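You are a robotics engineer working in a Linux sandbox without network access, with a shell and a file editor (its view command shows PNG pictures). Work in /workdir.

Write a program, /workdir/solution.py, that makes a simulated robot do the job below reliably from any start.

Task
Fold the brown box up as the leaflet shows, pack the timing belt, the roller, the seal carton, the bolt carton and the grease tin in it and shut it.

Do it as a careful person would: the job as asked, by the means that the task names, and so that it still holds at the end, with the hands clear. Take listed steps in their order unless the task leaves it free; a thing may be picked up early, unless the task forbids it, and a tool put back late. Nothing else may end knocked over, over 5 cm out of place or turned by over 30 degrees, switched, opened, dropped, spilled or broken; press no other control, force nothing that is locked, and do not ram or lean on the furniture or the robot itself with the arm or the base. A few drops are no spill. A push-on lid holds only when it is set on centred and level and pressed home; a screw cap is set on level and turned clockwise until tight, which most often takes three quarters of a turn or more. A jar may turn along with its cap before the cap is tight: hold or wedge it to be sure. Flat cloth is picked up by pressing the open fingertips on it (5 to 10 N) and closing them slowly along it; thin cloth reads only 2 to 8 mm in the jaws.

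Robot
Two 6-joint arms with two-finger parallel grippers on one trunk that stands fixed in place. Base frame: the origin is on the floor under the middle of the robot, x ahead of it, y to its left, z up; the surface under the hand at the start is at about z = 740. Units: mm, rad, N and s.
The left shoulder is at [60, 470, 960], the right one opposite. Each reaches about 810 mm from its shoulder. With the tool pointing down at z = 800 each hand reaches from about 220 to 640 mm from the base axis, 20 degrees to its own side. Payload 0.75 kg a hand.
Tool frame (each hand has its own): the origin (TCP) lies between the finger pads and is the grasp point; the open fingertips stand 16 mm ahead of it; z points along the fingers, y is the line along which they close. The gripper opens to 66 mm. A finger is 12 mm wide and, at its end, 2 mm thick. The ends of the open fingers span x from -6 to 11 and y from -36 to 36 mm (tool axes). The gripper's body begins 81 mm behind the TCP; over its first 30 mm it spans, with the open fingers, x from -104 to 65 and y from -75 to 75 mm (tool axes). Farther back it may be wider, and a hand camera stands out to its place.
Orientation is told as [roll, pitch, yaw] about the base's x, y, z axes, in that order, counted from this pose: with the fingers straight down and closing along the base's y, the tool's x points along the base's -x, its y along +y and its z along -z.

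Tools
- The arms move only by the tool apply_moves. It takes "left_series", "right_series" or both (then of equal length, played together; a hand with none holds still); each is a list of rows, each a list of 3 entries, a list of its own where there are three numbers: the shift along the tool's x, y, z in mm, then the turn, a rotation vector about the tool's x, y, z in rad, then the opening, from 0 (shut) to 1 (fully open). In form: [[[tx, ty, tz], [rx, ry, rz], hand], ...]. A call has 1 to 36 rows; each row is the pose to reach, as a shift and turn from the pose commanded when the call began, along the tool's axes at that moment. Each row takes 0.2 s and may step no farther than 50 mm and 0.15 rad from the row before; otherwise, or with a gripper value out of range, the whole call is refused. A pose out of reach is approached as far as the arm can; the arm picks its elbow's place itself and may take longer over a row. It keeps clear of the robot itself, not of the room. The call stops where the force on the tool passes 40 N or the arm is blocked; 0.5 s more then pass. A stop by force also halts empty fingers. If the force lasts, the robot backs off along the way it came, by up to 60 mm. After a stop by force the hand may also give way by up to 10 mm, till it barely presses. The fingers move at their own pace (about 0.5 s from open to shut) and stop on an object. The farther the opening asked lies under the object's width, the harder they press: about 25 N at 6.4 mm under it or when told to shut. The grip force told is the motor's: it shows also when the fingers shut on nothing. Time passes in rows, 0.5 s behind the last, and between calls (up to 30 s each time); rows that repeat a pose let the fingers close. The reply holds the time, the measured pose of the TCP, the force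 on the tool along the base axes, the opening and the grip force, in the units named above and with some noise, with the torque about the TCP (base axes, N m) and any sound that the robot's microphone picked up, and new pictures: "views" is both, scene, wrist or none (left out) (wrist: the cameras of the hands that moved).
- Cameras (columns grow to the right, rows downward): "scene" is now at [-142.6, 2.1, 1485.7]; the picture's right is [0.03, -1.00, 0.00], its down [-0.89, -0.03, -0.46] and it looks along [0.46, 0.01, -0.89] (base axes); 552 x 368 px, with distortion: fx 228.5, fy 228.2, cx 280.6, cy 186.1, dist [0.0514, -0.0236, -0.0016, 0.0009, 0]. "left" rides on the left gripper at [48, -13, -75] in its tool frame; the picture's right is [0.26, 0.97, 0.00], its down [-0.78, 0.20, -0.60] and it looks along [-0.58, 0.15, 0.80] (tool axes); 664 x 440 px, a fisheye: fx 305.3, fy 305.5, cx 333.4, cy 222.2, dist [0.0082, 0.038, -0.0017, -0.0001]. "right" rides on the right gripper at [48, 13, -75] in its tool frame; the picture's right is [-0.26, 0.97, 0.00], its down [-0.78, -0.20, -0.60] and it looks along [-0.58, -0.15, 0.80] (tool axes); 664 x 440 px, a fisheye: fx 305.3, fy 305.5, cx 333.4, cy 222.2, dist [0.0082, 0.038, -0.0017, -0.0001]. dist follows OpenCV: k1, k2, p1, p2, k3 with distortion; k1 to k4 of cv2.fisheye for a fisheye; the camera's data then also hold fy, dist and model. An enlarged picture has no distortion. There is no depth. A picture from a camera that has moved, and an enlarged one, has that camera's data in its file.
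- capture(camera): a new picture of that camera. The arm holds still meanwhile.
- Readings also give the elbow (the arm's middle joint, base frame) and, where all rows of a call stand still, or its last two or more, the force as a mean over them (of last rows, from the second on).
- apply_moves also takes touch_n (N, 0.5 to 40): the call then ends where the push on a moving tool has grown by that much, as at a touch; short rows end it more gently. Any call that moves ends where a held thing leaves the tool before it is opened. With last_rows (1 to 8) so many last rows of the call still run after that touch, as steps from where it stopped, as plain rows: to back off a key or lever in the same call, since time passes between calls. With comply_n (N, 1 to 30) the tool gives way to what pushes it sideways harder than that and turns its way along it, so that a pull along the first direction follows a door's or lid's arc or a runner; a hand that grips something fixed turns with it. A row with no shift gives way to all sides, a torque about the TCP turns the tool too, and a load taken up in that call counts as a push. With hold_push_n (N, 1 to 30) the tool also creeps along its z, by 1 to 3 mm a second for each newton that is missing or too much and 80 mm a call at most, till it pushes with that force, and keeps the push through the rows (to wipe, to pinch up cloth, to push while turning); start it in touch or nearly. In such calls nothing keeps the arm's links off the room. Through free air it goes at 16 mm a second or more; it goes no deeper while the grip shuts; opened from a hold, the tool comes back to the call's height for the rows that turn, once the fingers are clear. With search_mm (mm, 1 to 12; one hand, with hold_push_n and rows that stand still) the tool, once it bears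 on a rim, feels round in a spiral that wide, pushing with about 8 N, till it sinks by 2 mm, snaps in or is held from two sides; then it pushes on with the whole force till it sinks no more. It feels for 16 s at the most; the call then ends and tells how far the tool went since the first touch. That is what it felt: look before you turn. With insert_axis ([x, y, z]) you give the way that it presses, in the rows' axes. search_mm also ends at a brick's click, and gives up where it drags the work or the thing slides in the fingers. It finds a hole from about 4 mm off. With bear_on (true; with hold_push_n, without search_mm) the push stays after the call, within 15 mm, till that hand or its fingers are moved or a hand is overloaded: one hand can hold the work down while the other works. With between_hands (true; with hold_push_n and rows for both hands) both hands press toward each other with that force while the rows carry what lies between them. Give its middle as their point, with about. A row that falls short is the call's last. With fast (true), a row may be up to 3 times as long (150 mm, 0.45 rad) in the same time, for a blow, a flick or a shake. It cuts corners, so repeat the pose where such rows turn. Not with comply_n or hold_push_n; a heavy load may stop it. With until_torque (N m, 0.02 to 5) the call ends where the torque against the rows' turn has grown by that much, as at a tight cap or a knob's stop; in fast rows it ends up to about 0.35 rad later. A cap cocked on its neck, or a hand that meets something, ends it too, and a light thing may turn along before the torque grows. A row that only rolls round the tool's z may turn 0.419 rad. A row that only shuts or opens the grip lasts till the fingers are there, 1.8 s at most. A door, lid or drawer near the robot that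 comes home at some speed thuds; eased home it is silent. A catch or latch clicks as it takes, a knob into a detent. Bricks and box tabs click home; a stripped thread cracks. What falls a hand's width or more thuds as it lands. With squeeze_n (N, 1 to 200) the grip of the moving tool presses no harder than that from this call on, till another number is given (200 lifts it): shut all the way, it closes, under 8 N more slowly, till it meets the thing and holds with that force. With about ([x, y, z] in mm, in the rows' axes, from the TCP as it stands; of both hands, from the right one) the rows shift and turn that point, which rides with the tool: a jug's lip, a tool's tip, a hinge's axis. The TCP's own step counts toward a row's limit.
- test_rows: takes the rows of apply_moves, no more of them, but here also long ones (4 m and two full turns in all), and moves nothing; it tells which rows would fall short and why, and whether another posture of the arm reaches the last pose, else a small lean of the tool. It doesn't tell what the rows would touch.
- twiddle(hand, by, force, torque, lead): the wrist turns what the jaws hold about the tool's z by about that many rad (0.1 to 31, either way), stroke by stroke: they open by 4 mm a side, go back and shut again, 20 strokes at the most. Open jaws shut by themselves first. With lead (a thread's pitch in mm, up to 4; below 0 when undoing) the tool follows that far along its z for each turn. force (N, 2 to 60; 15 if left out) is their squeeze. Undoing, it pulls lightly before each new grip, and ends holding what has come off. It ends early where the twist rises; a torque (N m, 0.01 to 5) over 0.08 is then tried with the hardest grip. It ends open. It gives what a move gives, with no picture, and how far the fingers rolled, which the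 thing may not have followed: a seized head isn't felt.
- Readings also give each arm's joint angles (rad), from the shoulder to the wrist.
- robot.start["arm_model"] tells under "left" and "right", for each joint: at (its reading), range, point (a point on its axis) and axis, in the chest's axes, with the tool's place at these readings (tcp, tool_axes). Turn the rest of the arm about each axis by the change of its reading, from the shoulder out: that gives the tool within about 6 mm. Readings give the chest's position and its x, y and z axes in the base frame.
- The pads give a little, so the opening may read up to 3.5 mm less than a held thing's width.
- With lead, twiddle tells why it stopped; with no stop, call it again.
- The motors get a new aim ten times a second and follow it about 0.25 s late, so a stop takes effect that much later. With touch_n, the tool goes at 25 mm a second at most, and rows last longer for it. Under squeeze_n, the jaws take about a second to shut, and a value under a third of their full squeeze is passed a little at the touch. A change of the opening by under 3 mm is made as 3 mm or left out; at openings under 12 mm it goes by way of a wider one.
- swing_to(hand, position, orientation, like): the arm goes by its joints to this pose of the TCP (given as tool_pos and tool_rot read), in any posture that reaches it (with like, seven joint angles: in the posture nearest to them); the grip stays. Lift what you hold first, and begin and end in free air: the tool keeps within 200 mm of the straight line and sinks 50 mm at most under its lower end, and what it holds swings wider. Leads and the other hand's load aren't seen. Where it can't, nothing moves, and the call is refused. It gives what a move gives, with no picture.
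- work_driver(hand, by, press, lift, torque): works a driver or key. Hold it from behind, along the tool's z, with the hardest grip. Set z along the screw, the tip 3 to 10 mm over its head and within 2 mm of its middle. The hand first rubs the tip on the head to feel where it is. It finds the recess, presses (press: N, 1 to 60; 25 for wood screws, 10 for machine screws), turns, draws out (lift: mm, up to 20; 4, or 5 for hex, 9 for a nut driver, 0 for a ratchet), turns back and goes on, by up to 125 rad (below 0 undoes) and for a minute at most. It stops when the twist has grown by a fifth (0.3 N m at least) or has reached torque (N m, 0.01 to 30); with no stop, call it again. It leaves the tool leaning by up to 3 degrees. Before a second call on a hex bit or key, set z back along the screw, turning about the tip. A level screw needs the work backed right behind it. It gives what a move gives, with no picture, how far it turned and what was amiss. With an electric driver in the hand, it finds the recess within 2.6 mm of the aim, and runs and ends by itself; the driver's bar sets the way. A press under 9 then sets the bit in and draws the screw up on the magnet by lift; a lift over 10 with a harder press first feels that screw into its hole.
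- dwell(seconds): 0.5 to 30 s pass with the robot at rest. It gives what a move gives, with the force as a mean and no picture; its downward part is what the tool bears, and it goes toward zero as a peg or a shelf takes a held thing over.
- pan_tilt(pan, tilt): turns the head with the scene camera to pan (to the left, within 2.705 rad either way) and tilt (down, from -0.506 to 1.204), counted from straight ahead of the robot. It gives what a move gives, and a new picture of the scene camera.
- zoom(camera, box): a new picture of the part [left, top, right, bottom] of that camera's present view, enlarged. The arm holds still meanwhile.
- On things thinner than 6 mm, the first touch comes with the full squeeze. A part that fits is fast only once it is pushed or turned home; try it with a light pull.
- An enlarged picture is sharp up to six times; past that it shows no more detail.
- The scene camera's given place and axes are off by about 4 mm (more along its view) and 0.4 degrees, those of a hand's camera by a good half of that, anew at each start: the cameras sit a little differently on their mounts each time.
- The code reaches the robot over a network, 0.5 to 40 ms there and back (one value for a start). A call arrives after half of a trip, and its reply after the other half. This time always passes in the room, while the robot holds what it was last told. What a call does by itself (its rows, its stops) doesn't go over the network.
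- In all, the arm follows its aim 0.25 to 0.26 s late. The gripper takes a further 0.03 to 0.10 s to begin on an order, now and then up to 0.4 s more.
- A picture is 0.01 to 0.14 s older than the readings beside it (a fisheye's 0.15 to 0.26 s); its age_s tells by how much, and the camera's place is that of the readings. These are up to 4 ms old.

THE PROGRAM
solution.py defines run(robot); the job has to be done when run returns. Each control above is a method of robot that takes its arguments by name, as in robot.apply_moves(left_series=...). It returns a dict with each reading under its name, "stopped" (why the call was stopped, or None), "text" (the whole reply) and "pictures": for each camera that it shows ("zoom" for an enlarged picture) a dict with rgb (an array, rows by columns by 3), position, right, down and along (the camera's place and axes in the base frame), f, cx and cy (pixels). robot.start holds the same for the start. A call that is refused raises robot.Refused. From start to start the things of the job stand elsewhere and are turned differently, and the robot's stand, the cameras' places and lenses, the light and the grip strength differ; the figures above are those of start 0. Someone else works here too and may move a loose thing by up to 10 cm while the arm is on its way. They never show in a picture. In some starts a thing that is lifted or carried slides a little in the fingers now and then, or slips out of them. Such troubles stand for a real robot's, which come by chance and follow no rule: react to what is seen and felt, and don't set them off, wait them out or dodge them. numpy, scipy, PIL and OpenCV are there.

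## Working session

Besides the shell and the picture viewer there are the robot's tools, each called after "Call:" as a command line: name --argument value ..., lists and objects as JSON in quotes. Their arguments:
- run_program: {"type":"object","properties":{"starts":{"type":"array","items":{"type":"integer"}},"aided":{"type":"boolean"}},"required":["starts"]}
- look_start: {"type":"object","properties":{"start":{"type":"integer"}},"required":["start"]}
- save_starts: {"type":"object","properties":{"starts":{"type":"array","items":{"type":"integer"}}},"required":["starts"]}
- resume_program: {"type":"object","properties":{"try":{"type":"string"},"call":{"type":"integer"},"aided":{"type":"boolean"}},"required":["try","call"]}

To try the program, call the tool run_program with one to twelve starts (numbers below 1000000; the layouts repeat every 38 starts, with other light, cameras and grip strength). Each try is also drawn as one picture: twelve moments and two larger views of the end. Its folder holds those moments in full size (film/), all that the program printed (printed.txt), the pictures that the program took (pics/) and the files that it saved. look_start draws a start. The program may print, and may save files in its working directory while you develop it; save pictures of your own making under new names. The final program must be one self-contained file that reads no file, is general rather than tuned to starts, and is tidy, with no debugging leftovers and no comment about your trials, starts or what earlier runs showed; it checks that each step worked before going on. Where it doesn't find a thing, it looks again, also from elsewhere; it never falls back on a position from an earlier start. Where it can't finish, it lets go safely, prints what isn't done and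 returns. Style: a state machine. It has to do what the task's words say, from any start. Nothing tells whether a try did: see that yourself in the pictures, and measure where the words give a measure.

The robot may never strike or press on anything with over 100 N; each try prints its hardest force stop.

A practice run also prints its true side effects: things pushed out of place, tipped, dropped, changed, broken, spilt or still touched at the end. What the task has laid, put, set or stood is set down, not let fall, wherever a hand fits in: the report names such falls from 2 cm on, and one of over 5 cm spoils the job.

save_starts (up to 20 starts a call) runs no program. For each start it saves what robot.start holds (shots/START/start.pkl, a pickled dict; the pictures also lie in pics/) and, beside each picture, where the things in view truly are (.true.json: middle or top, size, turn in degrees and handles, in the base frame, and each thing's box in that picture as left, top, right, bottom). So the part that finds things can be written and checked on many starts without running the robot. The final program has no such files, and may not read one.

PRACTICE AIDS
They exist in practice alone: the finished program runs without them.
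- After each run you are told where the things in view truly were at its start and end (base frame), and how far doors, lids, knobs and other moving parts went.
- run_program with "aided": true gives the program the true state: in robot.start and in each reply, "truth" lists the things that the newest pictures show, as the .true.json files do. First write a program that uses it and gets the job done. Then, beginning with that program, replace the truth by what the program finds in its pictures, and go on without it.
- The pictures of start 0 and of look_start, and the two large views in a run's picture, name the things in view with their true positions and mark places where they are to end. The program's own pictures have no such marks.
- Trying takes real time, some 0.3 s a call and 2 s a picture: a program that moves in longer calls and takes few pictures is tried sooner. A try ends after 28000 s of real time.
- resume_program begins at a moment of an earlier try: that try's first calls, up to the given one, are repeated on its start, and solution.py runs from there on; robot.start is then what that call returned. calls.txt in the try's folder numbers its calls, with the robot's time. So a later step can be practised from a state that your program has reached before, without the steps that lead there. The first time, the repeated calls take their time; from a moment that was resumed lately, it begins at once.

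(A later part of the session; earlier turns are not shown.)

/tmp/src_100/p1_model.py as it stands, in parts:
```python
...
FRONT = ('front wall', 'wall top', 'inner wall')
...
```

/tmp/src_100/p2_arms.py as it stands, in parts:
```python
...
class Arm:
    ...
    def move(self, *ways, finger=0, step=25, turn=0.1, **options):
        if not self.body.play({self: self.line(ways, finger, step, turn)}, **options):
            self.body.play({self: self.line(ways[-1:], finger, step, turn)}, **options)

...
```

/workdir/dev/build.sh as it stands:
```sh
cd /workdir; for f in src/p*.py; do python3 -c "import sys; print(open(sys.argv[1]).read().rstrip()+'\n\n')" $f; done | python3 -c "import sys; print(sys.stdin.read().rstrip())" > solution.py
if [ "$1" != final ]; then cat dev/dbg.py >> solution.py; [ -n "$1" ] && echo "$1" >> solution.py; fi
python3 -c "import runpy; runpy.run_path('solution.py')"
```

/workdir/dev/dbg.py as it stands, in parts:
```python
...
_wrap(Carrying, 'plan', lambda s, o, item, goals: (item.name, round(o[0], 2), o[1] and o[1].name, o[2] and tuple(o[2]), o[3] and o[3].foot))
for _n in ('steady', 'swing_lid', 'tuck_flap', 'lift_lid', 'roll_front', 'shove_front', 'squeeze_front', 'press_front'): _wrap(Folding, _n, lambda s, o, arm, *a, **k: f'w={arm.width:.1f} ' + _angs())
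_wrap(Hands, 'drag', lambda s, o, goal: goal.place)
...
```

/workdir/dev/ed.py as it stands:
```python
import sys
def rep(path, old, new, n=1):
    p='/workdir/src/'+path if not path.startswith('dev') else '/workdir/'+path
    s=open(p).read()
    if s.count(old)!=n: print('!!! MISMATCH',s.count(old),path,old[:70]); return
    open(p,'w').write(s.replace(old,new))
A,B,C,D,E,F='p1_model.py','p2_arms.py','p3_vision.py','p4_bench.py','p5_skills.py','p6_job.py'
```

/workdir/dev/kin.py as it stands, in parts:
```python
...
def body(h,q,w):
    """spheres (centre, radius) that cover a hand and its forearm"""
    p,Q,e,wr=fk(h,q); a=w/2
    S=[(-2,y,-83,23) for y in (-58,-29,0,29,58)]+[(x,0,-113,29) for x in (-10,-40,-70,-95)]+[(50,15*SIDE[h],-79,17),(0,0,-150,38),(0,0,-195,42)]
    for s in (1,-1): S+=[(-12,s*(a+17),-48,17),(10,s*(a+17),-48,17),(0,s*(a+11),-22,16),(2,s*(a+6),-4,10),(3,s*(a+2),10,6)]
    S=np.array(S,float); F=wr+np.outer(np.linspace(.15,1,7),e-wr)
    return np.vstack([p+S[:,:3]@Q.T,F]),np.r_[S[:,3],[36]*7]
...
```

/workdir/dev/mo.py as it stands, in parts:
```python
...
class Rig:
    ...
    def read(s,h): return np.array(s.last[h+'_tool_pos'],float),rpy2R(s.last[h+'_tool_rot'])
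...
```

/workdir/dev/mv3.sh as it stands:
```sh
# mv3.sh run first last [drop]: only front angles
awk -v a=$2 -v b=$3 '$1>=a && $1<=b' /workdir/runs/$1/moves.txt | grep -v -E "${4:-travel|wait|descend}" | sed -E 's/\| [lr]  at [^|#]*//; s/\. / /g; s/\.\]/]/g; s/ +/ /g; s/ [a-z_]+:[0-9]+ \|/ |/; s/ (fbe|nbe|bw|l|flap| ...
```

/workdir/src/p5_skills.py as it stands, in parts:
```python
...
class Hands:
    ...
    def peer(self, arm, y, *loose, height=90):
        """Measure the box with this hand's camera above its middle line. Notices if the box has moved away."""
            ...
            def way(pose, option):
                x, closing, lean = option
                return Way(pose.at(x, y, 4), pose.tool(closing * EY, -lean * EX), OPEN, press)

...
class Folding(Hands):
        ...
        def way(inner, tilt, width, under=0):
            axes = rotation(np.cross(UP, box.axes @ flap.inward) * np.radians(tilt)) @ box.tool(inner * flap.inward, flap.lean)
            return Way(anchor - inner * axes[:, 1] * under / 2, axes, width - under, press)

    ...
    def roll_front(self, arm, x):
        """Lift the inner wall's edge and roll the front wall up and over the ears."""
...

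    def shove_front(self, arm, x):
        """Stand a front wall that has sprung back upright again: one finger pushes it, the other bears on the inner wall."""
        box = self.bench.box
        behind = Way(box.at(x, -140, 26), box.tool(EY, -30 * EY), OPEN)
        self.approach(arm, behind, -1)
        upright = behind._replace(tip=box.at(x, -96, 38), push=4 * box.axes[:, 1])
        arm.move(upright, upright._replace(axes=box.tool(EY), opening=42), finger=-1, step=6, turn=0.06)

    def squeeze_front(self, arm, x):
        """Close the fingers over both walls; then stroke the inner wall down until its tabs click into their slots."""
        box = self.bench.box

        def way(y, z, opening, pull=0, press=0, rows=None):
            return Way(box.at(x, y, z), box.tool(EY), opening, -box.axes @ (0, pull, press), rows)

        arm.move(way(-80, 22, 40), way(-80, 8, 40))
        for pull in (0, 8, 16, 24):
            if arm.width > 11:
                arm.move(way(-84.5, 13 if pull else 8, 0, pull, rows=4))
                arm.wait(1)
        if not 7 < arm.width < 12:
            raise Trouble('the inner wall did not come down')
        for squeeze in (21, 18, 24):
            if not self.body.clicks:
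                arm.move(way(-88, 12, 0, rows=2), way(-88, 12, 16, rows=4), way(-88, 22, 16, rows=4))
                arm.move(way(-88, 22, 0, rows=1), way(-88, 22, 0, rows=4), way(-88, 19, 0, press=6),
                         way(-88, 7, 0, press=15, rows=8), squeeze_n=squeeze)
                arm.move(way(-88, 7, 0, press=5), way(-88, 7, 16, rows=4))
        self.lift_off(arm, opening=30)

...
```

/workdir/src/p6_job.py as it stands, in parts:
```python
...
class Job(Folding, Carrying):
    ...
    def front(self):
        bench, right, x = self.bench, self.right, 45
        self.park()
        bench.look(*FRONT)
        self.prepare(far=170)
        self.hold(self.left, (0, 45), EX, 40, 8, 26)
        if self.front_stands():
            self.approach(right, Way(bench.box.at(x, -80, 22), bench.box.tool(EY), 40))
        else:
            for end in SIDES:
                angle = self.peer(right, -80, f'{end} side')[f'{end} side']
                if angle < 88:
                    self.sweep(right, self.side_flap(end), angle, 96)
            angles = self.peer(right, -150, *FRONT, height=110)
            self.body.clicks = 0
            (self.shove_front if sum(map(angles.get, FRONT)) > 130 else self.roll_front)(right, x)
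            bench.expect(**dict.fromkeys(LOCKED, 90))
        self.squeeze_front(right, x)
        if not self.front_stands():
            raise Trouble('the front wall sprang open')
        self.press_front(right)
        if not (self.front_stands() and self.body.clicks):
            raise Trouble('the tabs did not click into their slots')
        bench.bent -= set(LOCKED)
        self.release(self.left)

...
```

Call:
resume_program --try "104_start1" --call 382 --aided true

```text
start 1: the program ran to its end; ended at 895 s after 95 calls; force stops 0; side effects: none; picture: runs/105_start1/film.png
truly, at the start (base frame, mm): brown box middle [422.0, -105.0, 741.0], turned -4.0 degrees; timing belt middle [437.0, -501.0, 753.0], turned -66.0 degrees; brown box inside top [422.0, -104.0, 743.0], turned -4.0 degrees; roller middle [279.0, -335.0, 753.0], turned -10.0 degrees; seal carton middle [477.0, 392.0, 751.0], turned 101.0 degrees; bolt carton middle [693.0, 340.0, 752.0], turned -98.0 degrees; grease tin middle [298.0, 277.0, 752.0], turned 91.0 degrees; brown box lid middle [439.0, 120.0, 741.0], turned to 0.0 degrees (shut 90.0, open 0.0); brown box left lid wing middle [324.0, 132.0, 741.0], turned to 0.0 degrees (shut 90.0, open 0.0); brown box back wall middle [431.0, 10.0, 741.0], turned to -0.0 degrees (shut 90.0, open 0.0); brown box lid flap middle [447.0, 226.0, 741.0], turned to 0.0 degrees (shut 90.0, open 0.0); brown box left back ear middle [306.0, 19.0, 741.0], turned to 0.0 degrees (shut 90.0, open 0.0); brown box right lid wing middle [555.0, 115.0, 741.0], turned to 0.0 degrees (shut 90.0, open 0.0); brown box right back ear middle [556.0, 0.0, 741.0], turned to 0.0 degrees (shut 90.0, open 0.0); brown box front wall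 middle [413.0, -221.0, 741.0], turned to -0.0 degrees (shut 90.0, open 0.0); brown box wall top middle [411.0, -248.0, 741.0], turned to -0.0 degrees (shut 90.0, open 0.0)
truly, at the end (base frame, mm): brown box middle [401.0, -61.0, 741.0], turned -1.0 degrees; timing belt middle [437.0, -501.0, 753.0], turned -66.0 degrees; brown box inside top [401.0, -59.0, 743.0], turned -1.0 degrees; roller middle [279.0, -335.0, 753.0], turned -10.0 degrees; seal carton middle [477.0, 392.0, 751.0], turned 101.0 degrees; bolt carton middle [693.0, 340.0, 752.0], turned -98.0 degrees; grease tin middle [359.0, 394.0, 752.0], turned 91.0 degrees; brown box left back ear middle [329.0, 29.0, 765.0], turned to 89.1 degrees (shut 90.0, open 0.0); brown box right back ear middle [477.0, 27.0, 765.0], turned to 87.9 degrees (shut 90.0, open 0.0); brown box back wall middle [404.0, 55.0, 742.0], turned to 0.2 degrees (shut 90.0, open 0.0); brown box left side middle [300.0, -59.0, 766.0], turned to 90.9 degrees (shut 90.0, open 0.0); brown box right side middle [503.0, -63.0, 766.0], turned to 90.9 degrees (shut 90.0, open 0.0); brown box wall top middle [400.0, -150.0, 789.0], turned to 91.9 degrees (shut 90.0, open 0.0); brown box inner wall middle [400.0, -146.0, 766.0], turned to 87.2 degrees (shut 90.0, open 0.0); brown box front wall middle [400.0, -153.0, 766.0], turned to 89.4 degrees (shut 90.0, open 0.0); brown box left front ear middle [328.0, -148.0, 765.0], turned to 89.6 degrees (shut 90.0, open 0.0)
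truly, parts that move: brown box lid turns from 90 (shut) to 0 (open) degrees: 0 at the start, -0.4 to 0 on the way, -0.2 at the end; brown box left lid wing turns from 90 (shut) to 0 (open) degrees: 0 at the start, 0 to 0.5 on the way, 0.4 at the end; brown box back wall turns from 90 (shut) to 0 (open) degrees: -0 at the start, -0.1 to 0.8 on the way, 0.2 at the end; brown box lid flap turns from 90 (shut) to 0 (open) degrees: 0 at the start, 0 to 0.5 on the way, 0.5 at the end; brown box left back ear turns from 90 (shut) to 0 (open) degrees: 0 at the start, -71.3 to 159.7 on the way, 89.1 at the end; brown box right lid wing turns from 90 (shut) to 0 (open) degrees: 0 at the start, 0 to 0.4 on the way, 0.3 at the end; brown box right back ear turns from 90 (shut) to 0 (open) degrees: 0 at the start, -75.9 to 158.7 on the way, 87.9 at the end; brown box front wall turns from 90 (shut) to 0 (open) degrees: -0 at the start, -0.2 to 90.5 on the way, 89.4 at the end
```

Call:
resume_program --try "104_start4" --call 399 --aided true

```text
start 4: the program ran to its end; ended at 1048 s after 172 calls; force stops 0; side effects: none; picture: runs/106_start4/film.png
truly, at the start (base frame, mm): brown box middle [346.0, -86.0, 741.0], turned -12.0 degrees; timing belt middle [657.0, -327.0, 753.0], turned -144.0 degrees; brown box inside top [346.0, -85.0, 743.0], turned -12.0 degrees; roller middle [399.0, -413.0, 753.0], turned -76.0 degrees; seal carton middle [380.0, 447.0, 751.0], turned 168.0 degrees; bolt carton middle [367.0, 325.0, 752.0], turned 3.0 degrees; grease tin middle [564.0, 351.0, 752.0], turned -109.0 degrees; brown box front wall middle [322.0, -200.0, 741.0], turned to -0.0 degrees (shut 90.0, open 0.0); brown box wall top middle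 [317.0, -227.0, 741.0], turned to -0.0 degrees (shut 90.0, open 0.0); brown box left side middle [222.0, -61.0, 741.0], turned to 0.0 degrees (shut 90.0, open 0.0); brown box right side middle [469.0, -111.0, 741.0], turned to 0.0 degrees (shut 90.0, open 0.0); brown box back wall middle [369.0, 27.0, 741.0], turned to -0.0 degrees (shut 90.0, open 0.0); brown box inner wall middle [312.0, -253.0, 741.0], turned to 0.0 degrees (shut 90.0, open 0.0); brown box left front ear middle [199.0, -176.0, 741.0], turned to -0.0 degrees (shut 90.0, open 0.0); brown box right front ear middle [445.0, -226.0, 741.0], turned to -0.0 degrees (shut 90.0, open 0.0); brown box left back ear middle [246.0, 52.0, 741.0], turned to 0.0 degrees (shut 90.0, open 0.0)
truly, at the end (base frame, mm): brown box middle [406.0, -77.0, 741.0], turned -1.0 degrees; timing belt middle [657.0, -327.0, 753.0], turned -144.0 degrees; brown box inside top [406.0, -75.0, 743.0], turned -1.0 degrees; roller middle [409.0, -457.0, 753.0], turned -74.0 degrees; seal carton middle [380.0, 447.0, 751.0], turned 168.0 degrees; bolt carton middle [323.0, 371.0, 752.0], turned 2.0 degrees; grease tin middle [564.0, 351.0, 752.0], turned -109.0 degrees; vice jaw middle [233.0, -780.0, 950.0], slid to -0.0 (shut 0.0, open 80.0); vice screw bar middle [158.0, -780.0, 926.0], turned to -0.0 degrees (shut 0.0, open 200.0); brown box lid flap middle [410.0, 255.0, 742.0], turned to 0.3 degrees (shut 90.0, open 0.0); scrap tray middle [475.0, 710.0, 753.0], turned -90.0 degrees; brown box inner wall middle [405.0, -187.0, 801.0], turned to 74.0 degrees (shut 90.0, open 0.0); brown box wall top middle [405.0, -202.0, 781.0], turned to 10.9 degrees (shut 90.0, open 0.0); brown box left front ear middle [332.0, -166.0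, 766.0], turned to 86.2 degrees (shut 90.0, open 0.0); brown box front wall middle [405.0, -184.0, 760.0], turned to 49.1 degrees (shut 90.0, open 0.0)
truly, parts that move: brown box front wall turns from 90 (shut) to 0 (open) degrees: -0 at the start, -0.2 to 90.7 on the way, 49.1 at the end; brown box wall top turns from 90 (shut) to 0 (open) degrees: -0 at the start, -0 to 32.3 on the way, 10.9 at the end; brown box left side turns from 90 (shut) to 0 (open) degrees: 0 at the start, 0 to 158.4 on the way, 88.8 at the end; brown box right side turns from 90 (shut) to 0 (open) degrees: 0 at the start, 0 to 160.3 on the way, 85.6 at the end; brown box back wall turns from 90 (shut) to 0 (open) degrees: -0 at the start, -0 to 0.3 on the way, 0 at the end; brown box inner wall turns from 90 (shut) to 0 (open) degrees: 0 at the start, 0 to 132.7 on the way, 74 at the end; brown box left front ear turns from 90 (shut) to 0 (open) degrees: -0 at the start, -69.4 to 146.1 on the way, 86.2 at the end; brown box right front ear turns from 90 (shut) to 0 (open) degrees: -0 at the start, -76.5 to 145.8 on the way, 83.4 at the end
```

```bash
cd /workdir && cut -c1-170 runs/105_start1/printed.txt | head -30;  cut -c1-170 runs/106_start4/printed.txt | head -50; sh dev/mv3.sh 106_start4 440 580 | grep -v sweep | sed -E 's/ (fs|ns|ffe|nfe)=[0-9]+//g' | grep -E "roll|squeeze|shove" | cut -c1-210
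```

```text
restored /workdir/runs/104_start1/st_739.5_397.pkl 739.5
== lock the front wall @call 383 t=740
  look0[385] s q=0.99 at [405.8 -42.1  -1.3] err [-0.   0.1 -0.6] fw=1/-0 wt=15/16 iw=1/2
  look1[386] s q=0.99 at [405.8 -42.1  -1.3] err [-0.   0.1 -0.6]
  drag[393] [399. -60.   0.]
  look2[396] s q=0.99 at [401.3 -59.9  -0.1] err [-1.7 -6.3  0.7]
  look3[403] r q=1.00 at [402.5 -61.1   0. ] err [-0.1 -3.1 -0.1] fw=0/0 wt=18/16 iw=0/2
  look4[406] r q=0.99 at [402.2 -61.3  -0.1] err [-0.4 -3.3 -0.2] fs=82/81
  look5[421] r q=0.99 at [399.6 -63.5  -1.5] err [-0.6 -3.1 -0.2] fs=83/92 ns=79/79
  look6[436] r q=0.99 at [400.  -63.6  -1.4] err [-0.2 -2.8 -0.3] fw=0/-0 wt=18/16 iw=0/2 ns=79/91
  roll_front[450] w=19.4 fw=89 wt=97 iw=62 fs=91 ffe=90 fbe=88 ns=91 nbe=89
   NOTE[457] heard: click, click squeeze_front:1412 front:1930
  squeeze_front[459] w=30.0 fw=90 wt=80 iw=99 fs=91 ffe=90 fbe=88 ns=91 nbe=89
  look7[462] r q=0.99 at [401.1 -63.9  -1.4] err [-0.3 -2.7 -0.3] fw=89/90 wt=83/80 iw=88/99
  press_front[471] w=65.9 fw=89 wt=92 iw=87 ffe=90 fbe=88 ns=91 nfe=90 nbe=89
  look8[474] r q=0.99 at [401.1 -64.1  -1.4] err [-0.3 -2.9 -0.4] fw=90/89 wt=87/92 iw=88/87
== raise the far wing @call 477 t=895
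Not done: raise the far wing, raise the near wing, raise the flap, slide the box between the hands, pack the timing belt, pack the roller, pack the seal carton, pack the 
final fw=89 wt=92 iw=87 fs=91 fbe=88 ns=91 nfe=90 nbe=89
                                                                                                                                                                          
restored /workdir/runs/104_start4/st_759.3_409.pkl 759.3
== lock the front wall @call 400 t=760
  look0[402] s q=0.99 at [405.7 -52.   -0.1] err [-6.3  0.2 -0.8] fw=-0/-0 wt=20/7 iw=2/18
  look1[403] s q=0.99 at [405.7 -52.   -0.1] err [-6.3  0.2 -0.8] wt=20/7 iw=2/18
  look2[410] r q=0.99 at [406.9 -53.5  -0.1] err [-6.7 -1.5 -0.6] fw=-0/0 wt=20/7 iw=3/18
  look3[413] r q=0.99 at [406.8 -53.6  -0.2] err [-6.8 -1.6 -0.6] wt=20/7 iw=3/18 fs=83/81
  look4[428] r q=0.98 at [404.3 -55.5  -1.5] err [-7.1 -1.3 -0.5] wt=20/7 iw=3/18 fs=83/92 ns=79/78
  look5[443] r q=0.98 at [404.8 -55.7  -1.5] err [-6.8 -1.5 -0.4] fw=-0/-0 wt=22/7 iw=0/17 fs=84/92 ns=79/90
  roll_front[457] w=16.4 fw=91 wt=32 iw=132 fs=90 ffe=90 fbe=88 ns=90 nbe=88
Failed to lock the front wall: the inner wall did not come down.
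== lock the front wall @call 471 t=870
  look6[472] s q=0.99 at [404.1 -70.7  -1.5] err [-7.1 -1.7 -0.3] fw=41/47 wt=47/11 iw=40/71 ffe=90/83
  look7[473] s q=0.99 at [404.2 -70.7  -1.5] err [-7.  -1.7 -0.3] wt=47/11 iw=40/71 ffe=89/83
  look8[480] r q=0.99 at [405.  -72.1  -1.5] err [-7.  -1.9 -0.4] fw=43/46 wt=42/11 iw=42/71
  look9[483] r q=0.99 at [405.  -72.2  -1.5] err [-7.  -1.8 -0.5] wt=43/11 iw=42/71 fs=88/86 ffe=89/83
  look10[498] r q=0.99 at [402.9 -74.1  -2.6] err [-7.1 -1.9 -0.6] wt=43/11 iw=42/71 ns=90/89
  look11[501] r q=0.99 at [402.9 -73.5  -2.7] err [-7.1 -1.3 -0.6] fw=46/46 wt=9/11 iw=74/71
  roll_front[510] w=14.7 fw=91 wt=31 iw=133 fs=92 ffe=90 fbe=88 ns=92 nbe=88
Failed to lock the front wall: the inner wall did not come down.
== lock the front wall @call 524 t=954
  look12[525] s q=0.99 at [399.  -84.3  -2.8] err [-7.2 -1.5 -0.5] fw=49/49 wt=10/11 iw=75/74
  look13[526] s q=0.99 at [398.9 -84.2  -2.8] err [-7.3 -1.4 -0.4]
  drag[533] [399. -60.   0.]
  look14[536] s q=0.99 at [401.3 -61.6  -0.8] err [-7.3  3.  -0.2]
  look15[543] r q=0.99 at [401.9 -62.1  -0.9] err [-6.7 -1.5 -0.6] fw=47/47 wt=11/11 iw=75/74
  look16[546] r q=0.99 at [401.7 -62.   -0.9] err [-6.9 -1.4 -0.6] fs=91/90
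  look17[549] r q=0.99 at [401.7 -62.   -0.9] err [-6.9 -1.4 -0.6] ns=91/89
  look18[552] r q=0.99 at [401.9 -62.   -0.9] err [-6.7 -1.2 -0.5] fw=47/47 wt=8/11 iw=78/74
  shove_front[555] w=46.5 fw=86 wt=8 iw=108 fs=89 ffe=89 fbe=88 ns=89 nbe=88
   NOTE[556] stopped in row 2 (right hand): the held thing left the tool squeeze_front:1402 front:1930
Failed to lock the front wall: the inner wall did not come down.
== lock the front wall @call 571 t=1048
Not done: lock the front wall, raise the far wing, raise the near wing, raise the flap, slide the box between the hands, pack the timing belt, pack the roller, pack the s
final fw=49 wt=11 iw=74 nfe=86
                                                                                                                                                                          
445 approach:1117 roll_front:1380 | r* at [ 445 -256 11] err [0.6 1.8 0.6] push [0 0 0] F [-3 -0 1] w 0.0/0 g 16 # wt=7 iw=17
446 roll_front:1381 | r* at [ 445 -244 11] err [ 1.7 -0.2 -0.4] push [0 0 0] F [-4 -3 3] w 0.0/0 g 16 # wt=8 iw=18
447 roll_front:1383 | r* at [ 445 -235 36] err [1 3.6 0.4] push [0 3 1] F [ 5 -1 -4] w 0.0/0 g 16 # fw=9 wt=14 iw=26
448 roll_front:1383 | r* at [ 446 -214 61] err [-0.3 4.8 0.2] push [0 4 1] F [ 1 -2 -3] w 0.0/0 g 16 # fw=23 wt=19 iw=33
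449 roll_front:1383 | r* at [ 446 -198 69] err [-0.5 3.9 0.2] push [ 0 3 -0] F [-1 -3 -0] w 19.6/20 g 0 # fw=40 wt=20 iw=36
450 roll_front:1383 | r* at [ 447 -189 64] err [-0.7 3.1 0.5] push [ 0 3 -1] F [-3 -3 2] w 50.0/50 g 0 # fw=55 wt=20 iw=36
451 roll_front:1383 | r* at [ 447 -178 59] err [-0.5 5.4 2.9] push [ 0 3 -2] F [-3 -3 4] w 65.8/66 g 0 # fw=66 wt=22 iw=39
452 roll_front:1383 | r* at [ 448 -167 53] err [-0.5 6 4 ] push [ 0 2 -2] F [-2 -2 6] w 66.0/66 g 1 # fw=70 wt=27 iw=48
453 roll_front:1383 | r* at [ 448 -158 41] err [-0.6 2.2 -0.3] push [ 0 1 -4] F [-3 -3 4] w 65.8/66 g 0 # fw=71 wt=28 iw=80
454 roll_front:1383 | r* at [ 448 -151 31] err [-0.3 1.1 0.5] push [-0 -2 -5] F [-5 -2 7] w 58.4/58 g 1 # fw=78 wt=27 iw=100
455 roll_front:1383 | r* at [ 448 -147 22] err [ 0.3 1.1 -0.7] push [-0 -3 -4] F [-4 -0 5] w 44.4/44 g 1 # fw=88 wt=24 iw=122
456 roll_front:1383 | r* at [ 448 -146 16] err [0.2 4.5 2.3] push [-0 -2 -2] F [-3 0 3] w 27.3/27 g 1 # fw=90 wt=23 iw=132
457 roll_front:1383 | r* at [ 448 -148 18] err [-0.2 6.2 -0.3] push [0 3 0] F [-1 -2 -4] w 16.4/5 g 20 # fw=91 wt=32 iw=132
458 squeeze_front:1402 | r* at [ 448 -137 8] err [0.2 2.1 1.3] push [0 0 0] F [-2 -1 3] w 40.9/40 g 3 # fw=80 wt=17 iw=107
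459 squeeze_front:1405 | r* at [ 448 -141 8] err [0.6 5.5 1.4] push [0 0 0] F [ 4 5 -1] w 38.8/0 g 21 # fw=79 wt=8 iw=117
461 squeeze_front:1405 | r* at [ 448 -141 13] err [-2 3.2 -3.8] push [-0 -8 0] F [ 2 12 -6] w 38.8/0 g 22 # fw=79 wt=8 iw=117
463 squeeze_front:1405 | r* at [ 448 -141 13] err [-4 0.8 -3.6] push [ -0 -16 0] F [-1 16 -6] w 38.8/0 g 22 # fw=79 wt=8 iw=117
465 squeeze_front:1405 | r* at [ 448 -141 13] err [-1.2 -8 -4.1] push [ -1 -24 0] F [-5 16 -4] w 38.8/0 g 21 # fw=79 wt=8 iw=117
503 roll_front:1381 | r* at [ 442 -209 50] err [0.5 2.6 0.4] push [0 0 0] F [-2 -2 2] w 65.8/66 g 0 # fw=46 wt=12 iw=72
504 roll_front:1383 | r* at [ 443 -178 39] err [-0 0.2 -1.4] push [ 0 1 -3] F [-3 -2 3] w 66.0/66 g 0 # fw=64 wt=16 iw=91
505 roll_front:1383 | r* at [ 443 -173 35] err [ 0.1 -0.9 -2.3] push [-0 -0 -3] F [-2 -2 2] w 66.0/66 g 0 # fw=70 wt=18 iw=98
506 roll_front:1383 | r* at [ 443 -170 29] err [ 1.2 -0.9 -0.3] push [-0 -1 -4] F [-5 -2 6] w 66.0/66 g 0 # fw=74 wt=19 iw=104
507 roll_front:1383 | r* at [ 443 -169 26] err [1.7 1.2 4.1] push [-0 -3 -4] F [-6 -2 11] w 58.4/58 g 2 # fw=79 wt=18 iw=108
508 roll_front:1383 | r* at [ 443 -164 22] err [1.6 1.9 1.9] push [-0 -4 -3] F [-2 2 5] w 44.8/44 g 3 # fw=86 wt=19 iw=121
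509 roll_front:1383 | r* at [ 444 -159 24] err [0.5 1.2 0.6] push [-0 -2 -2] F [-4 -2 3] w 27.3/27 g 1 # fw=88 wt=21 iw=126
510 roll_front:1383 | r* at [ 444 -161 25] err [ 0.7 -0.5 -0.8] push [0 3 0] F [-5 -6 1] w 14.7/5 g 19 # fw=91 wt=31 iw=133
511 squeeze_front:1402 | r* at [ 444 -155 8] err [0.2 2.7 2.8] push [0 0 0] F [-1 -2 4] w 40.6/40 g 2 # fw=80 wt=18 iw=109
512 squeeze_front:1405 | r* at [ 444 -160 8] err [0.6 6.6 1.5] push [0 0 0] F [ 5 6 -2] w 38.1/0 g 21 # fw=81 wt=8 iw=119
514 squeeze_front:1405 | r* at [ 444 -160 13] err [-2.4 4.1 -3.5] push [-0 -8 0] F [ 5 14 -5] w 38.1/0 g 21 # fw=81 wt=8 iw=119
516 squeeze_front:1405 | r* at [ 444 -160 13] err [-4.6 1.6 -3.3] push [ -1 -16 0] F [ 3 17 -3] w 38.1/0 g 21 # fw=81 wt=8 iw=119
518 squeeze_front:1405 | r* at [ 444 -160 13] err [-3 -4.5 -3.9] push [ -1 -24 0] F [-3 19 -1] w 38.1/0 g 22 # fw=81 wt=8 iw=120
554 approach:1117 shove_front:1391 | r* at [ 445 -174 43] err [-0.5 1.1 0.9] push [0 0 0] F [1 1 2] w 66.0/66 g 0 # fw=47 wt=11 iw=74
555 shove_front:1393 | r* at [ 446 -138 38] err [-0.3 1.8 0.4] push [0 4 0] F [-4 -7 1] w 46.5/42 g 13 # fw=86 wt=8 iw=108
557 halted:593 squeeze_front:1402 | l* at [402 -17 7] err [ 0 0.3 -1.5] push [ 0 0 -22] F [-1 4 22] w 8.8/8 g 0 # fw=79 wt=17 iw=109
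557 squeeze_front:1402 | r* at [ 446 -143 8] err [1.2 0.9 1.3] push [0 0 0] F [ 1 2 -0] w 40.6/40 g 2 # fw=79 wt=17 iw=109
558 squeeze_front:1402 | r* at [ 446 -143 8] err [ 0.5 -0.1 -1.6] push [0 0 0] F [4 2 2] w 40.9/40 g 2 # fw=77 wt=17 iw=107
559 squeeze_front:1405 | r* at [ 446 -147 8] err [ 0.3 4 -1.3] push [0 0 0] F [ 7 7 -5] w 39.2/0 g 22 # fw=78 wt=9 iw=114
561 squeeze_front:1405 | r* at [ 446 -147 13] err [-3 1 -6.1] push [-0 -8 0] F [ 3 11 -7] w 39.2/0 g 22 # fw=78 wt=9 iw=115
563 squeeze_front:1405 | r* at [ 446 -147 13] err [-5.8 -2.9 -6.2] push [ -0 -16 0] F [ 1 17 -5] w 39.2/0 g 22 # fw=78 wt=9 iw=115
565 squeeze_front:1405 | r* at [ 446 -147 13] err [ -2.6 -11.8 -5.8] push [ -0 -24 0] F [-5 15 -5] w 39.2/0 g 22 # fw=78 wt=9 iw=115
```

```bash
cd /workdir && cat > /tmp/e1.py <<'EOF'
exec(open('/workdir/dev/ed.py').read())
rep(E, """        arm.move(way(-80, 22, 40), way(-80, 8, 40))
""", """        arm.move(way(-85, 20, 28), way(-85, 8, 28))
""")
s = open('src/' + E).read()
a, b = s.index("    def shove_front"), s.index("    def squeeze_front")
open('src/' + E, 'w').write(s[:a] + s[b:])
rep(F, """            angles = self.peer(right, -150, *FRONT, height=110)
            self.body.clicks = 0
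            (self.shove_front if sum(map(angles.get, FRONT)) > 130 else self.roll_front)(right, x)
""", """            self.peer(right, -150, *FRONT, height=110)
            self.body.clicks = 0
            self.roll_front(right, x)
""")
EOF
python3 /tmp/e1.py; sed -i "s/'shove_front', //" dev/dbg.py; sh dev/build.sh "STOP_AT='raise the far wing'; MAX_FAIL=2"
```

```text
(no output)
```

Call:
resume_program --try "104_start1" --call 461 --aided true

```text
start 1: the program ran to its end; ended at 993 s after 64 calls; force stops 3, the hardest at 47 N; side effects: none; picture: runs/107_start1/film.png
truly, at the start (base frame, mm): brown box middle [422.0, -105.0, 741.0], turned -4.0 degrees; timing belt middle [437.0, -501.0, 753.0], turned -66.0 degrees; brown box inside top [422.0, -104.0, 743.0], turned -4.0 degrees; roller middle [279.0, -335.0, 753.0], turned -10.0 degrees; seal carton middle [477.0, 392.0, 751.0], turned 101.0 degrees; bolt carton middle [693.0, 340.0, 752.0], turned -98.0 degrees; grease tin middle [298.0, 277.0, 752.0], turned 91.0 degrees; brown box lid middle [439.0, 120.0, 741.0], turned to 0.0 degrees (shut 90.0, open 0.0); brown box left lid wing middle [324.0, 132.0, 741.0], turned to 0.0 degrees (shut 90.0, open 0.0); brown box back wall middle [431.0, 10.0, 741.0], turned to -0.0 degrees (shut 90.0, open 0.0); brown box lid flap middle [447.0, 226.0, 741.0], turned to 0.0 degrees (shut 90.0, open 0.0); brown box left back ear middle [306.0, 19.0, 741.0], turned to 0.0 degrees (shut 90.0, open 0.0); brown box right lid wing middle [555.0, 115.0, 741.0], turned to 0.0 degrees (shut 90.0, open 0.0); brown box right back ear middle [556.0, 0.0, 741.0], turned to 0.0 degrees (shut 90.0, open 0.0); brown box front wall middle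 [413.0, -221.0, 741.0], turned to -0.0 degrees (shut 90.0, open 0.0); brown box wall top middle [411.0, -248.0, 741.0], turned to -0.0 degrees (shut 90.0, open 0.0)
truly, at the end (base frame, mm): brown box middle [406.0, -61.0, 741.0], turned 0.0 degrees; timing belt middle [437.0, -501.0, 753.0], turned -66.0 degrees; brown box inside top [406.0, -59.0, 743.0], turned 0.0 degrees; roller middle [279.0, -335.0, 753.0], turned -10.0 degrees; seal carton middle [477.0, 392.0, 751.0], turned 101.0 degrees; bolt carton middle [693.0, 340.0, 752.0], turned -98.0 degrees; grease tin middle [359.0, 394.0, 752.0], turned 91.0 degrees; vice jaw middle [233.0, -780.0, 950.0], slid to -0.0 (shut 0.0, open 80.0); vice screw bar middle [158.0, -780.0, 926.0], turned to -0.0 degrees (shut 0.0, open 200.0); brown box lid flap middle [405.0, 272.0, 742.0], turned to 0.4 degrees (shut 90.0, open 0.0); scrap tray middle [475.0, 710.0, 753.0], turned -90.0 degrees; brown box wall top middle [406.0, -183.0, 783.0], turned to 26.1 degrees (shut 90.0, open 0.0); brown box inner wall middle [406.0, -164.0, 799.0], turned to 69.6 degrees (shut 90.0, open 0.0); brown box left front ear middle [334.0, -150.0, 765.0], turned to 88.1 degrees (shut 90.0, open 0.0); brown box left lid wing middle [289.0, 168.0, 742.0], turned to 0.3 degrees (shut 90.0, open 0.0); brown box front wall middle [406.0, -167.0, 760.0], turned to 51.6 degrees (shut 90.0, open 0.0)
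truly, parts that move: brown box lid turns from 90 (shut) to 0 (open) degrees: 0 at the start, -0.2 to 0 on the way, -0.2 at the end; brown box left lid wing turns from 90 (shut) to 0 (open) degrees: 0 at the start, 0 to 0.4 on the way, 0.3 at the end; brown box back wall turns from 90 (shut) to 0 (open) degrees: -0 at the start, -0 to 4.3 on the way, 0 at the end; brown box lid flap turns from 90 (shut) to 0 (open) degrees: 0 at the start, 0 to 0.4 on the way, 0.4 at the end; brown box left back ear turns from 90 (shut) to 0 (open) degrees: 0 at the start, 0 to 89.3 on the way, 89.1 at the end; brown box right lid wing turns from 90 (shut) to 0 (open) degrees: 0 at the start, 0 to 0.3 on the way, 0.3 at the end; brown box right back ear turns from 90 (shut) to 0 (open) degrees: 0 at the start, 0 to 88 on the way, 87.8 at the end; brown box front wall turns from 90 (shut) to 0 (open) degrees: -0 at the start, -0.1 to 90.4 on the way, 51.6 at the end
```

Call:
resume_program --try "104_start4" --call 399 --aided true

```text
start 4: the program ran to its end; ended at 955 s after 114 calls; force stops 1, the hardest at 46 N; side effects: none; picture: runs/108_start4/film.png
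truly, at the start (base frame, mm): brown box middle [346.0, -86.0, 741.0], turned -12.0 degrees; timing belt middle [657.0, -327.0, 753.0], turned -144.0 degrees; brown box inside top [346.0, -85.0, 743.0], turned -12.0 degrees; roller middle [399.0, -413.0, 753.0], turned -76.0 degrees; seal carton middle [380.0, 447.0, 751.0], turned 168.0 degrees; bolt carton middle [367.0, 325.0, 752.0], turned 3.0 degrees; grease tin middle [564.0, 351.0, 752.0], turned -109.0 degrees; brown box front wall middle [322.0, -200.0, 741.0], turned to -0.0 degrees (shut 90.0, open 0.0); brown box wall top middle [317.0, -227.0, 741.0], turned to -0.0 degrees (shut 90.0, open 0.0); brown box left side middle [222.0, -61.0, 741.0], turned to 0.0 degrees (shut 90.0, open 0.0); brown box right side middle [469.0, -111.0, 741.0], turned to 0.0 degrees (shut 90.0, open 0.0); brown box back wall middle [369.0, 27.0, 741.0], turned to -0.0 degrees (shut 90.0, open 0.0); brown box inner wall middle [312.0, -253.0, 741.0], turned to 0.0 degrees (shut 90.0, open 0.0); brown box left front ear middle [199.0, -176.0, 741.0], turned to -0.0 degrees (shut 90.0, open 0.0); brown box right front ear middle [445.0, -226.0, 741.0], turned to -0.0 degrees (shut 90.0, open 0.0); brown box left back ear middle [246.0, 52.0, 741.0], turned to 0.0 degrees (shut 90.0, open 0.0)
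truly, at the end (base frame, mm): brown box middle [414.0, -54.0, 741.0], turned -1.0 degrees; timing belt middle [657.0, -327.0, 753.0], turned -144.0 degrees; brown box inside top [414.0, -52.0, 743.0], turned -1.0 degrees; roller middle [409.0, -457.0, 753.0], turned -74.0 degrees; seal carton middle [380.0, 447.0, 751.0], turned 168.0 degrees; bolt carton middle [323.0, 371.0, 752.0], turned 2.0 degrees; grease tin middle [564.0, 351.0, 752.0], turned -109.0 degrees; vice jaw middle [233.0, -780.0, 950.0], slid to -0.0 (shut 0.0, open 80.0); vice screw bar middle [158.0, -780.0, 926.0], turned to -0.0 degrees (shut 0.0, open 200.0); brown box lid flap middle [417.0, 279.0, 742.0], turned to 0.3 degrees (shut 90.0, open 0.0); scrap tray middle [475.0, 710.0, 753.0], turned -90.0 degrees; brown box wall top middle [413.0, -175.0, 783.0], turned to 33.1 degrees (shut 90.0, open 0.0); brown box left lid wing middle [300.0, 177.0, 742.0], turned to 0.3 degrees (shut 90.0, open 0.0); brown box inner wall middle [413.0, -153.0, 794.0], turned to 74.8 degrees (shut 90.0, open 0.0)
truly, parts that move: brown box front wall turns from 90 (shut) to 0 (open) degrees: -0 at the start, -0 to 90.7 on the way, 52.2 at the end; brown box wall top turns from 90 (shut) to 0 (open) degrees: -0 at the start, -0 to 59.7 on the way, 33.1 at the end; brown box left side turns from 90 (shut) to 0 (open) degrees: 0 at the start, 0 to 92.1 on the way, 89.8 at the end; brown box right side turns from 90 (shut) to 0 (open) degrees: 0 at the start, 0 to 92 on the way, 90.8 at the end; brown box back wall turns from 90 (shut) to 0 (open) degrees: -0 at the start, -0 to 1.2 on the way, 0.1 at the end; brown box inner wall turns from 90 (shut) to 0 (open) degrees: 0 at the start, 0 to 131.6 on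 the way, 74.8 at the end; brown box left front ear turns from 90 (shut) to 0 (open) degrees: -0 at the start, -0 to 90 on the way, 87.2 at the end; brown box right front ear turns from 90 (shut) to 0 (open) degrees: -0 at the start, -0 to 90 on the way, 88 at the end
```

```bash
cd /workdir && for r in 107_start1 108_start4; do cut -c1-170 runs/$r/printed.txt | grep -v "^ *$" | head -30; sh dev/mv3.sh $r 440 680 | grep -v sweep | sed -E 's/ (fs|ns|ffe|nfe)=[0-9]+//g' | grep -E "roll|squeeze|shove" | cut -c1-210 | head -34; done
```

```text
restored /workdir/runs/104_start1/st_882.5_283.pkl 882.5
== lock the front wall @call 462 t=883
  look0[463] s q=0.99 at [400.  -61.3  -0.9] err [-0.8 -3.1 -0.3] fw=51/52 wt=48/45 iw=61/65
  look1[464] s q=0.99 at [400.1 -61.3  -0.9] err [-0.7 -3.1 -0.3]
  look2[471] r q=0.99 at [401.  -62.5  -0.9] err [-0.2 -2.9 -0.1] fw=51/52 wt=44/45 iw=67/64
  look3[474] r q=0.99 at [401.  -62.6  -0.9] err [-0.2 -2.8 -0.3] fs=91/90
  look4[477] r q=0.99 at [401.1 -62.7  -0.9] err [-0.1 -2.9 -0.3] ns=91/90
  look5[480] r q=0.99 at [400.9 -62.7  -1. ] err [-0.3 -2.9 -0.3] fw=52/52 wt=44/45 iw=65/64
  roll_front[487] w=40.0 fw=77 wt=9 iw=109 fs=90 ffe=89 fbe=88 ns=92 nbe=89
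   NOTE[488] stopped in row 2 (right hand): the force on the tool passed its limit at 47 N squeeze_front:1394 front:1922
Failed to lock the front wall: a move was stopped: stopped in row 2 (right hand): the force on the tool passed its limit at 47 N (the readings are from after the stop); t
== lock the front wall @call 493 t=938
  look6[494] s q=0.99 at [402.6 -63.   -0.8] err [-0.4 -3.  -0.2] fw=48/52 wt=54/35 iw=47/65
  look7[495] s q=0.99 at [402.6 -63.   -0.8] err [-0.4 -3.  -0.2] wt=55/35 iw=47/65
  look8[502] r q=0.99 at [403.5 -64.2  -0.8] err [-0.3 -3.  -0.2] fw=51/51 wt=37/35 iw=64/65
  look9[505] r q=0.99 at [403.5 -64.2  -0.7] err [-0.3 -3.  -0.2] fs=91/90
  look10[508] r q=0.99 at [403.5 -64.2  -0.8] err [-0.3 -3.  -0.2] ns=92/91
  look11[511] r q=0.99 at [403.3 -64.2  -0.8] err [-0.5 -3.  -0.3] fw=52/51 wt=33/35 iw=66/65
  roll_front[519] w=42.1 fw=77 wt=-2 iw=121 bw=4 fs=92 ffe=101 fbe=88 ns=92 nbe=89
   NOTE[520] stopped in row 3 (right hand): the force on the tool passed its limit at 41 N squeeze_front:1394 front:1922
Failed to lock the front wall: a move was stopped: stopped in row 3 (right hand): the force on the tool passed its limit at 41 N (the readings are from after the stop); t
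== lock the front wall @call 525 t=993
Not done: lock the front wall, raise the far wing, raise the near wing, raise the flap, slide the box between the hands, pack the timing belt, pack the roller, pack the s
final fw=52 wt=26 iw=70 nfe=88
482 roll_front:1381 | r* at [ 444 -180 44] err [-0.1 0.5 1.7] push [0 0 0] F [-3 -2 1] w 65.9/66 g 0 # fw=52 wt=45 iw=64
483 roll_front:1383 | r* at [ 444 -158 32] err [ 1.6 -3.9 0.7] push [-0 -1 -4] F [-4 -4 6] w 65.9/66 g 0 # fw=65 wt=50 iw=70
484 roll_front:1383 | r* at [ 444 -154 29] err [ 3.2 -3.7 9.8] push [-0 -2 -4] F [-12 -10 22] w 57.8/58 g 0 # fw=67 wt=49 iw=71
485 roll_front:1383 | r* at [ 445 -149 25] err [ 3.5 -2.1 18 ] push [-0 -3 -4] F [-17 -13 28] w 43.7/44 g 0 # fw=69 wt=42 iw=78
486 roll_front:1383 | r* at [ 445 -148 38] err [ 3.7 -0.5 5.6] push [-0 -2 -2] F [-5 -4 8] w 39.4/27 g 33 # fw=76 wt=6 iw=112
487 roll_front:1383 | r* at [ 444 -149 44] err [3.4 2.7 3.9] push [0 3 0] F [-1 -5 0] w 40.0/5 g 33 # fw=77 wt=9 iw=109
488 squeeze_front:1394 | r* at [ 445 -148 8] err [ 4.4 3.7 33.2] push [0 0 0] F [ 2 1 -1] w 39.4/28 g 1 # fw=81 wt=37 iw=85
513 roll_front:1381 | r* at [ 447 -184 46] err [-0.8 -0.4 5.3] push [0 0 0] F [-4 -2 2] w 65.6/66 g 0 # fw=51 wt=35 iw=65
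514 roll_front:1383 | r* at [ 447 -163 38] err [-1 -2 2.8] push [ 0 0 -3] F [-3 -2 2] w 65.6/66 g 0 # fw=60 wt=40 iw=69
515 roll_front:1383 | r* at [ 448 -158 30] err [ 0.4 -3.5 4.1] push [-0 -1 -4] F [-6 -4 7] w 65.6/66 g 0 # fw=62 wt=45 iw=76
516 roll_front:1383 | r* at [ 448 -155 26] err [ 1.1 -1.8 10.5] push [-0 -3 -4] F [-9 -6 17] w 59.7/58 g 0 # fw=68 wt=37 iw=85
517 roll_front:1383 | r* at [ 448 -149 22] err [ 1.4 -0.1 18.1] push [-0 -3 -4] F [-14 -8 24] w 45.4/44 g 5 # fw=71 wt=25 iw=96
518 roll_front:1383 | r* at [ 448 -148 37] err [1.5 0.7 7.7] push [-0 -2 -2] F [-5 -4 4] w 42.1/27 g 33 # fw=76 iw=121
519 roll_front:1383 | r* at [ 448 -149 45] err [1.8 5.7 8.7] push [0 3 0] F [-1 -3 -1] w 42.1/5 g 33 # fw=77 wt=-2 iw=121
520 squeeze_front:1394 | r* at [ 447 -150 8] err [ 5.3 4.8 32 ] push [0 0 0] F [-0 -1 -1] w 43.2/28 g 1 # fw=79 wt=30 iw=94
restored /workdir/runs/104_start4/st_759.3_409.pkl 759.3
== lock the front wall @call 400 t=760
  look0[402] s q=0.99 at [405.7 -52.   -0.1] err [-6.3  0.2 -0.8] fw=-0/-0 wt=20/7 iw=2/18
  look1[403] s q=0.99 at [405.7 -52.   -0.1] err [-6.3  0.2 -0.8] wt=20/7 iw=2/18
  look2[410] r q=0.99 at [406.8 -53.6  -0.2] err [-6.8 -1.4 -0.4] fw=-1/0 wt=18/7 iw=6/18
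  look3[413] r q=0.99 at [406.8 -53.8  -0.2] err [-6.8 -1.4 -0.5] wt=19/7 iw=6/18 fs=83/81
  look4[428] r q=0.98 at [404.3 -55.8  -1.5] err [-7.1 -1.4 -0.6] wt=19/7 iw=6/18 fs=83/92 ns=80/78
  look5[443] r q=0.98 at [404.8 -56.   -1.4] err [-6.8 -1.6 -0.5] fw=-1/-0 wt=22/7 iw=1/17 fs=85/92 ns=80/90
  roll_front[457] w=16.4 fw=91 wt=32 iw=132 fs=90 ffe=90 fbe=88 ns=90 nbe=88
  squeeze_front[472] w=30.1 fw=52 wt=33 iw=75 fs=91 ffe=88 fbe=88 ns=90 nbe=88
  look6[475] r q=0.99 at [406.6 -55.8  -1.1] err [-7.2 -1.6 -0.5] fw=50/52 wt=45/33 iw=63/75
Failed to lock the front wall: the front wall sprang open.
== lock the front wall @call 480 t=898
  look7[481] s q=0.99 at [405.7 -54.9  -1. ] err [-7.1 -1.5 -0.3] fw=50/52 wt=46/33 iw=62/75
  look8[482] s q=0.99 at [405.8 -54.9  -1. ] err [-7.  -1.5 -0.3] wt=46/33 iw=62/75
  look9[489] r q=0.99 at [406.7 -56.   -1.1] err [-7.1 -1.2 -0.5] fw=52/52 wt=31/33 iw=78/75
  look10[492] r q=0.99 at [406.5 -56.1  -1.1] err [-7.3 -1.3 -0.5] fs=92/91
  look11[495] r q=0.99 at [406.6 -56.1  -1.1] err [-7.2 -1.3 -0.5] ns=91/90
  look12[498] r q=0.99 at [406.7 -56.2  -1.1] err [-7.1 -1.4 -0.4] fw=52/52 wt=32/33 iw=76/75
   NOTE[505] stopped in row 4 (right hand): the held thing left the tool roll_front:1383 front:1920
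  roll_front[507] w=5.9 fw=90 wt=37 iw=75 fs=91 ffe=90 fbe=88 ns=90 nbe=88
   NOTE[508] stopped in row 3 (right hand): the force on the tool passed its limit at 46 N squeeze_front:1394 front:1922
Failed to lock the front wall: a move was stopped: stopped in row 3 (right hand): the force on the tool passed its limit at 46 N (the readings are from after the stop); t
== lock the front wall @call 513 t=955
Not done: lock the front wall, raise the far wing, raise the near wing, raise the flap, slide the box between the hands, pack the timing belt, pack the roller, pack the s
final wt=33 iw=75
445 approach:1117 roll_front:1380 | r* at [ 445 -256 11] err [0.1 1.7 0.1] push [0 0 0] F [-2 0 2] w 0.0/0 g 16 # wt=7 iw=17
446 roll_front:1381 | r* at [ 445 -244 11] err [ 0.3 -0.6 -0.1] push [0 0 0] F [-3 -2 2] w 0.0/0 g 17 # wt=7 iw=17
447 roll_front:1383 | r* at [ 445 -236 35] err [-1 2.9 -0.3] push [0 3 1] F [ 2 -2 -3] w 0.0/0 g 16 # fw=6 wt=14 iw=27
448 roll_front:1383 | r* at [ 446 -215 60] err [-1.5 4.5 -0.7] push [0 4 1] F [-0 -3 -3] w 0.0/0 g 16 # fw=21 wt=20 iw=35
449 roll_front:1383 | r* at [ 447 -199 69] err [-1.2 3.5 -0.1] push [ 0 3 -0] F [-0 -4 -3] w 19.6/20 g 0 # fw=39 wt=20 iw=36
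450 roll_front:1383 | r* at [ 448 -190 64] err [-0 2.7 0.3] push [ 0 3 -1] F [-3 -4 2] w 50.0/50 g 0 # fw=54 wt=20 iw=36
451 roll_front:1383 | r* at [ 447 -178 59] err [0.7 4.2 2.6] push [ 0 3 -2] F [-2 -4 4] w 66.0/66 g 1 # fw=65 wt=22 iw=39
452 roll_front:1383 | r* at [ 447 -166 53] err [1.2 4.1 3.5] push [ 0 2 -2] F [-1 -2 5] w 66.0/66 g 1 # fw=69 wt=27 iw=49
453 roll_front:1383 | r* at [ 446 -156 41] err [1.8 0.3 0.7] push [ 0 1 -4] F [-2 -2 5] w 66.0/66 g 1 # fw=70 wt=28 iw=77
454 roll_front:1383 | r* at [ 446 -149 32] err [ 1.6 -1.1 0.3] push [-0 -2 -5] F [-3 -2 6] w 58.4/58 g 1 # fw=78 wt=28 iw=99
455 roll_front:1383 | r* at [ 447 -146 22] err [ 1.7 -0.9 -0.2] push [-0 -3 -4] F [-3 0 5] w 44.4/44 g 2 # fw=88 wt=25 iw=121
456 roll_front:1383 | r* at [ 447 -145 17] err [1.4 3.3 2.7] push [-0 -2 -2] F [-2 -1 4] w 27.3/27 g 1 # fw=90 wt=24 iw=131
457 roll_front:1383 | r* at [ 447 -147 19] err [ 0.3 4.4 -0.9] push [0 3 0] F [-0 -2 -4] w 16.4/5 g 20 # fw=91 wt=32 iw=132
458 squeeze_front:1394 | r* at [ 448 -142 8] err [-1.3 4.2 1.6] push [0 0 0] F [-3 -2 4] w 26.6/28 g 1 # fw=90 wt=25 iw=130
459 squeeze_front:1397 | r* at [ 448 -142 8] err [-0.7 -0.1 0.7] push [0 0 0] F [-7 -6 4] w 17.1/0 g 17 # fw=91 wt=36 iw=130
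461 squeeze_front:1397 | r* at [ 448 -142 13] err [ 0.3 -4.9 -4.3] push [-0 -8 0] F [-2 4 -7] w 8.4/0 g 21 # fw=91 wt=57 iw=122
463 squeeze_front:1403 | r* at [ 448 -145 22] err [-2.9 2.9 -3.7] push [0 0 0] F [ 2 4 -5] w 16.8/16 g 2 # fw=90 wt=45 iw=121
464 squeeze_front:1404 | r* at [ 448 -145 7] err [-0.9 -0.2 3 ] push [ 0 0 -15] F [-3 -1 22] w 8.8/0 g 15 # fw=90 wt=60 iw=120
465 squeeze_front:1406 | r* at [ 448 -145 7] err [-1.4 2.2 -1 ] push [0 0 0] F [-3 -2 1] w 16.1/16 g 0 # fw=90 wt=53 iw=118
466 squeeze_front:1403 | r* at [ 448 -145 22] err [-3.4 2.8 -3.1] push [0 0 0] F [2 3 2] w 16.4/16 g 2 # fw=90 wt=48 iw=119
467 squeeze_front:1404 | r* at [ 448 -145 7] err [-1.1 0.4 5.1] push [ 0 0 -15] F [-4 -2 23] w 8.4/0 g 17 # fw=90 wt=60 iw=120
468 squeeze_front:1406 | r* at [ 448 -145 7] err [-2.2 2.5 -2.3] push [0 0 0] F [-1 1 3] w 14.7/16 g 2 # fw=90 wt=51 iw=122
469 squeeze_front:1403 | r* at [ 448 -145 22] err [-4.5 3.6 -4.1] push [0 0 0] F [ 2 4 -0] w 17.8/16 g 2 # fw=90 wt=47 iw=118
470 squeeze_front:1404 | r* at [ 448 -145 7] err [-1.7 0.9 7 ] push [ 0 0 -15] F [-6 -5 26] w 8.4/0 g 20 # fw=90 wt=60 iw=120
471 squeeze_front:1406 | r* at [ 448 -145 7] err [-2.6 3.6 -1.7] push [0 0 0] F [0 1 1] w 16.1/16 g 1 # fw=90 wt=52 iw=119
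472 lift_off:1122 squeeze_front:1407 | r* at [ 445 -141 80] err [-0.3 0.6 -3.1] push [0 0 0] F [ 1 0 -2] w 30.1/30 g 0 # fw=52 wt=33 iw=75
500 roll_front:1381 | r* at [ 449 -175 44] err [-0.2 2.2 0.9] push [0 0 0] F [-3 -2 2] w 66.0/66 g 0 # fw=52 wt=33 iw=75
501 roll_front:1383 | r* at [ 450 -153 26] err [ 4.4 -2.4 6.3] push [-0 -2 -4] F [-8 -8 15] w 66.0/66 g 0 # fw=64 wt=36 iw=86
502 roll_front:1383 | r* at [ 450 -152 23] err [ 5.5 -1.4 15.8] push [-0 -3 -4] F [-14 -11 26] w 57.7/58 g 0 # fw=65 wt=36 iw=85
503 roll_front:1383 | r* at [ 450 -148 20] err [ 5.8 1.5 23.4] push [-0 -4 -3] F [-16 -11 32] w 44.4/44 g 2 # fw=67 wt=33 iw=87
504 roll_front:1383 | r* at [ 450 -143 43] err [ 6.7 -4.8 7.8] push [-0 -2 -2] F [-3 -4 -1] w 28.0/27 g 1 # fw=76 wt=29 iw=84
506 halted:593 roll_front:1383 | l* at [407 -10 7] err [ 0 -0.6 -1.6] push [ 0 0 -22] F [-2 2 20] w 8.0/8 g 0 # fw=89 wt=36 iw=75
506 roll_front:1383 | r* at [ 450 -143 52] err [ 5.4 -1.6 4.3] push [0 3 0] F [ 0 -1 1] w 5.6/5 g 0 # fw=89 wt=36 iw=75
507 roll_front:1383 | r* at [ 450 -143 52] err [4.7 0.1 3.4] push [0 3 0] F [ 4 -1 6] w 5.9/5 g 2 # fw=90 wt=37 iw=75
```

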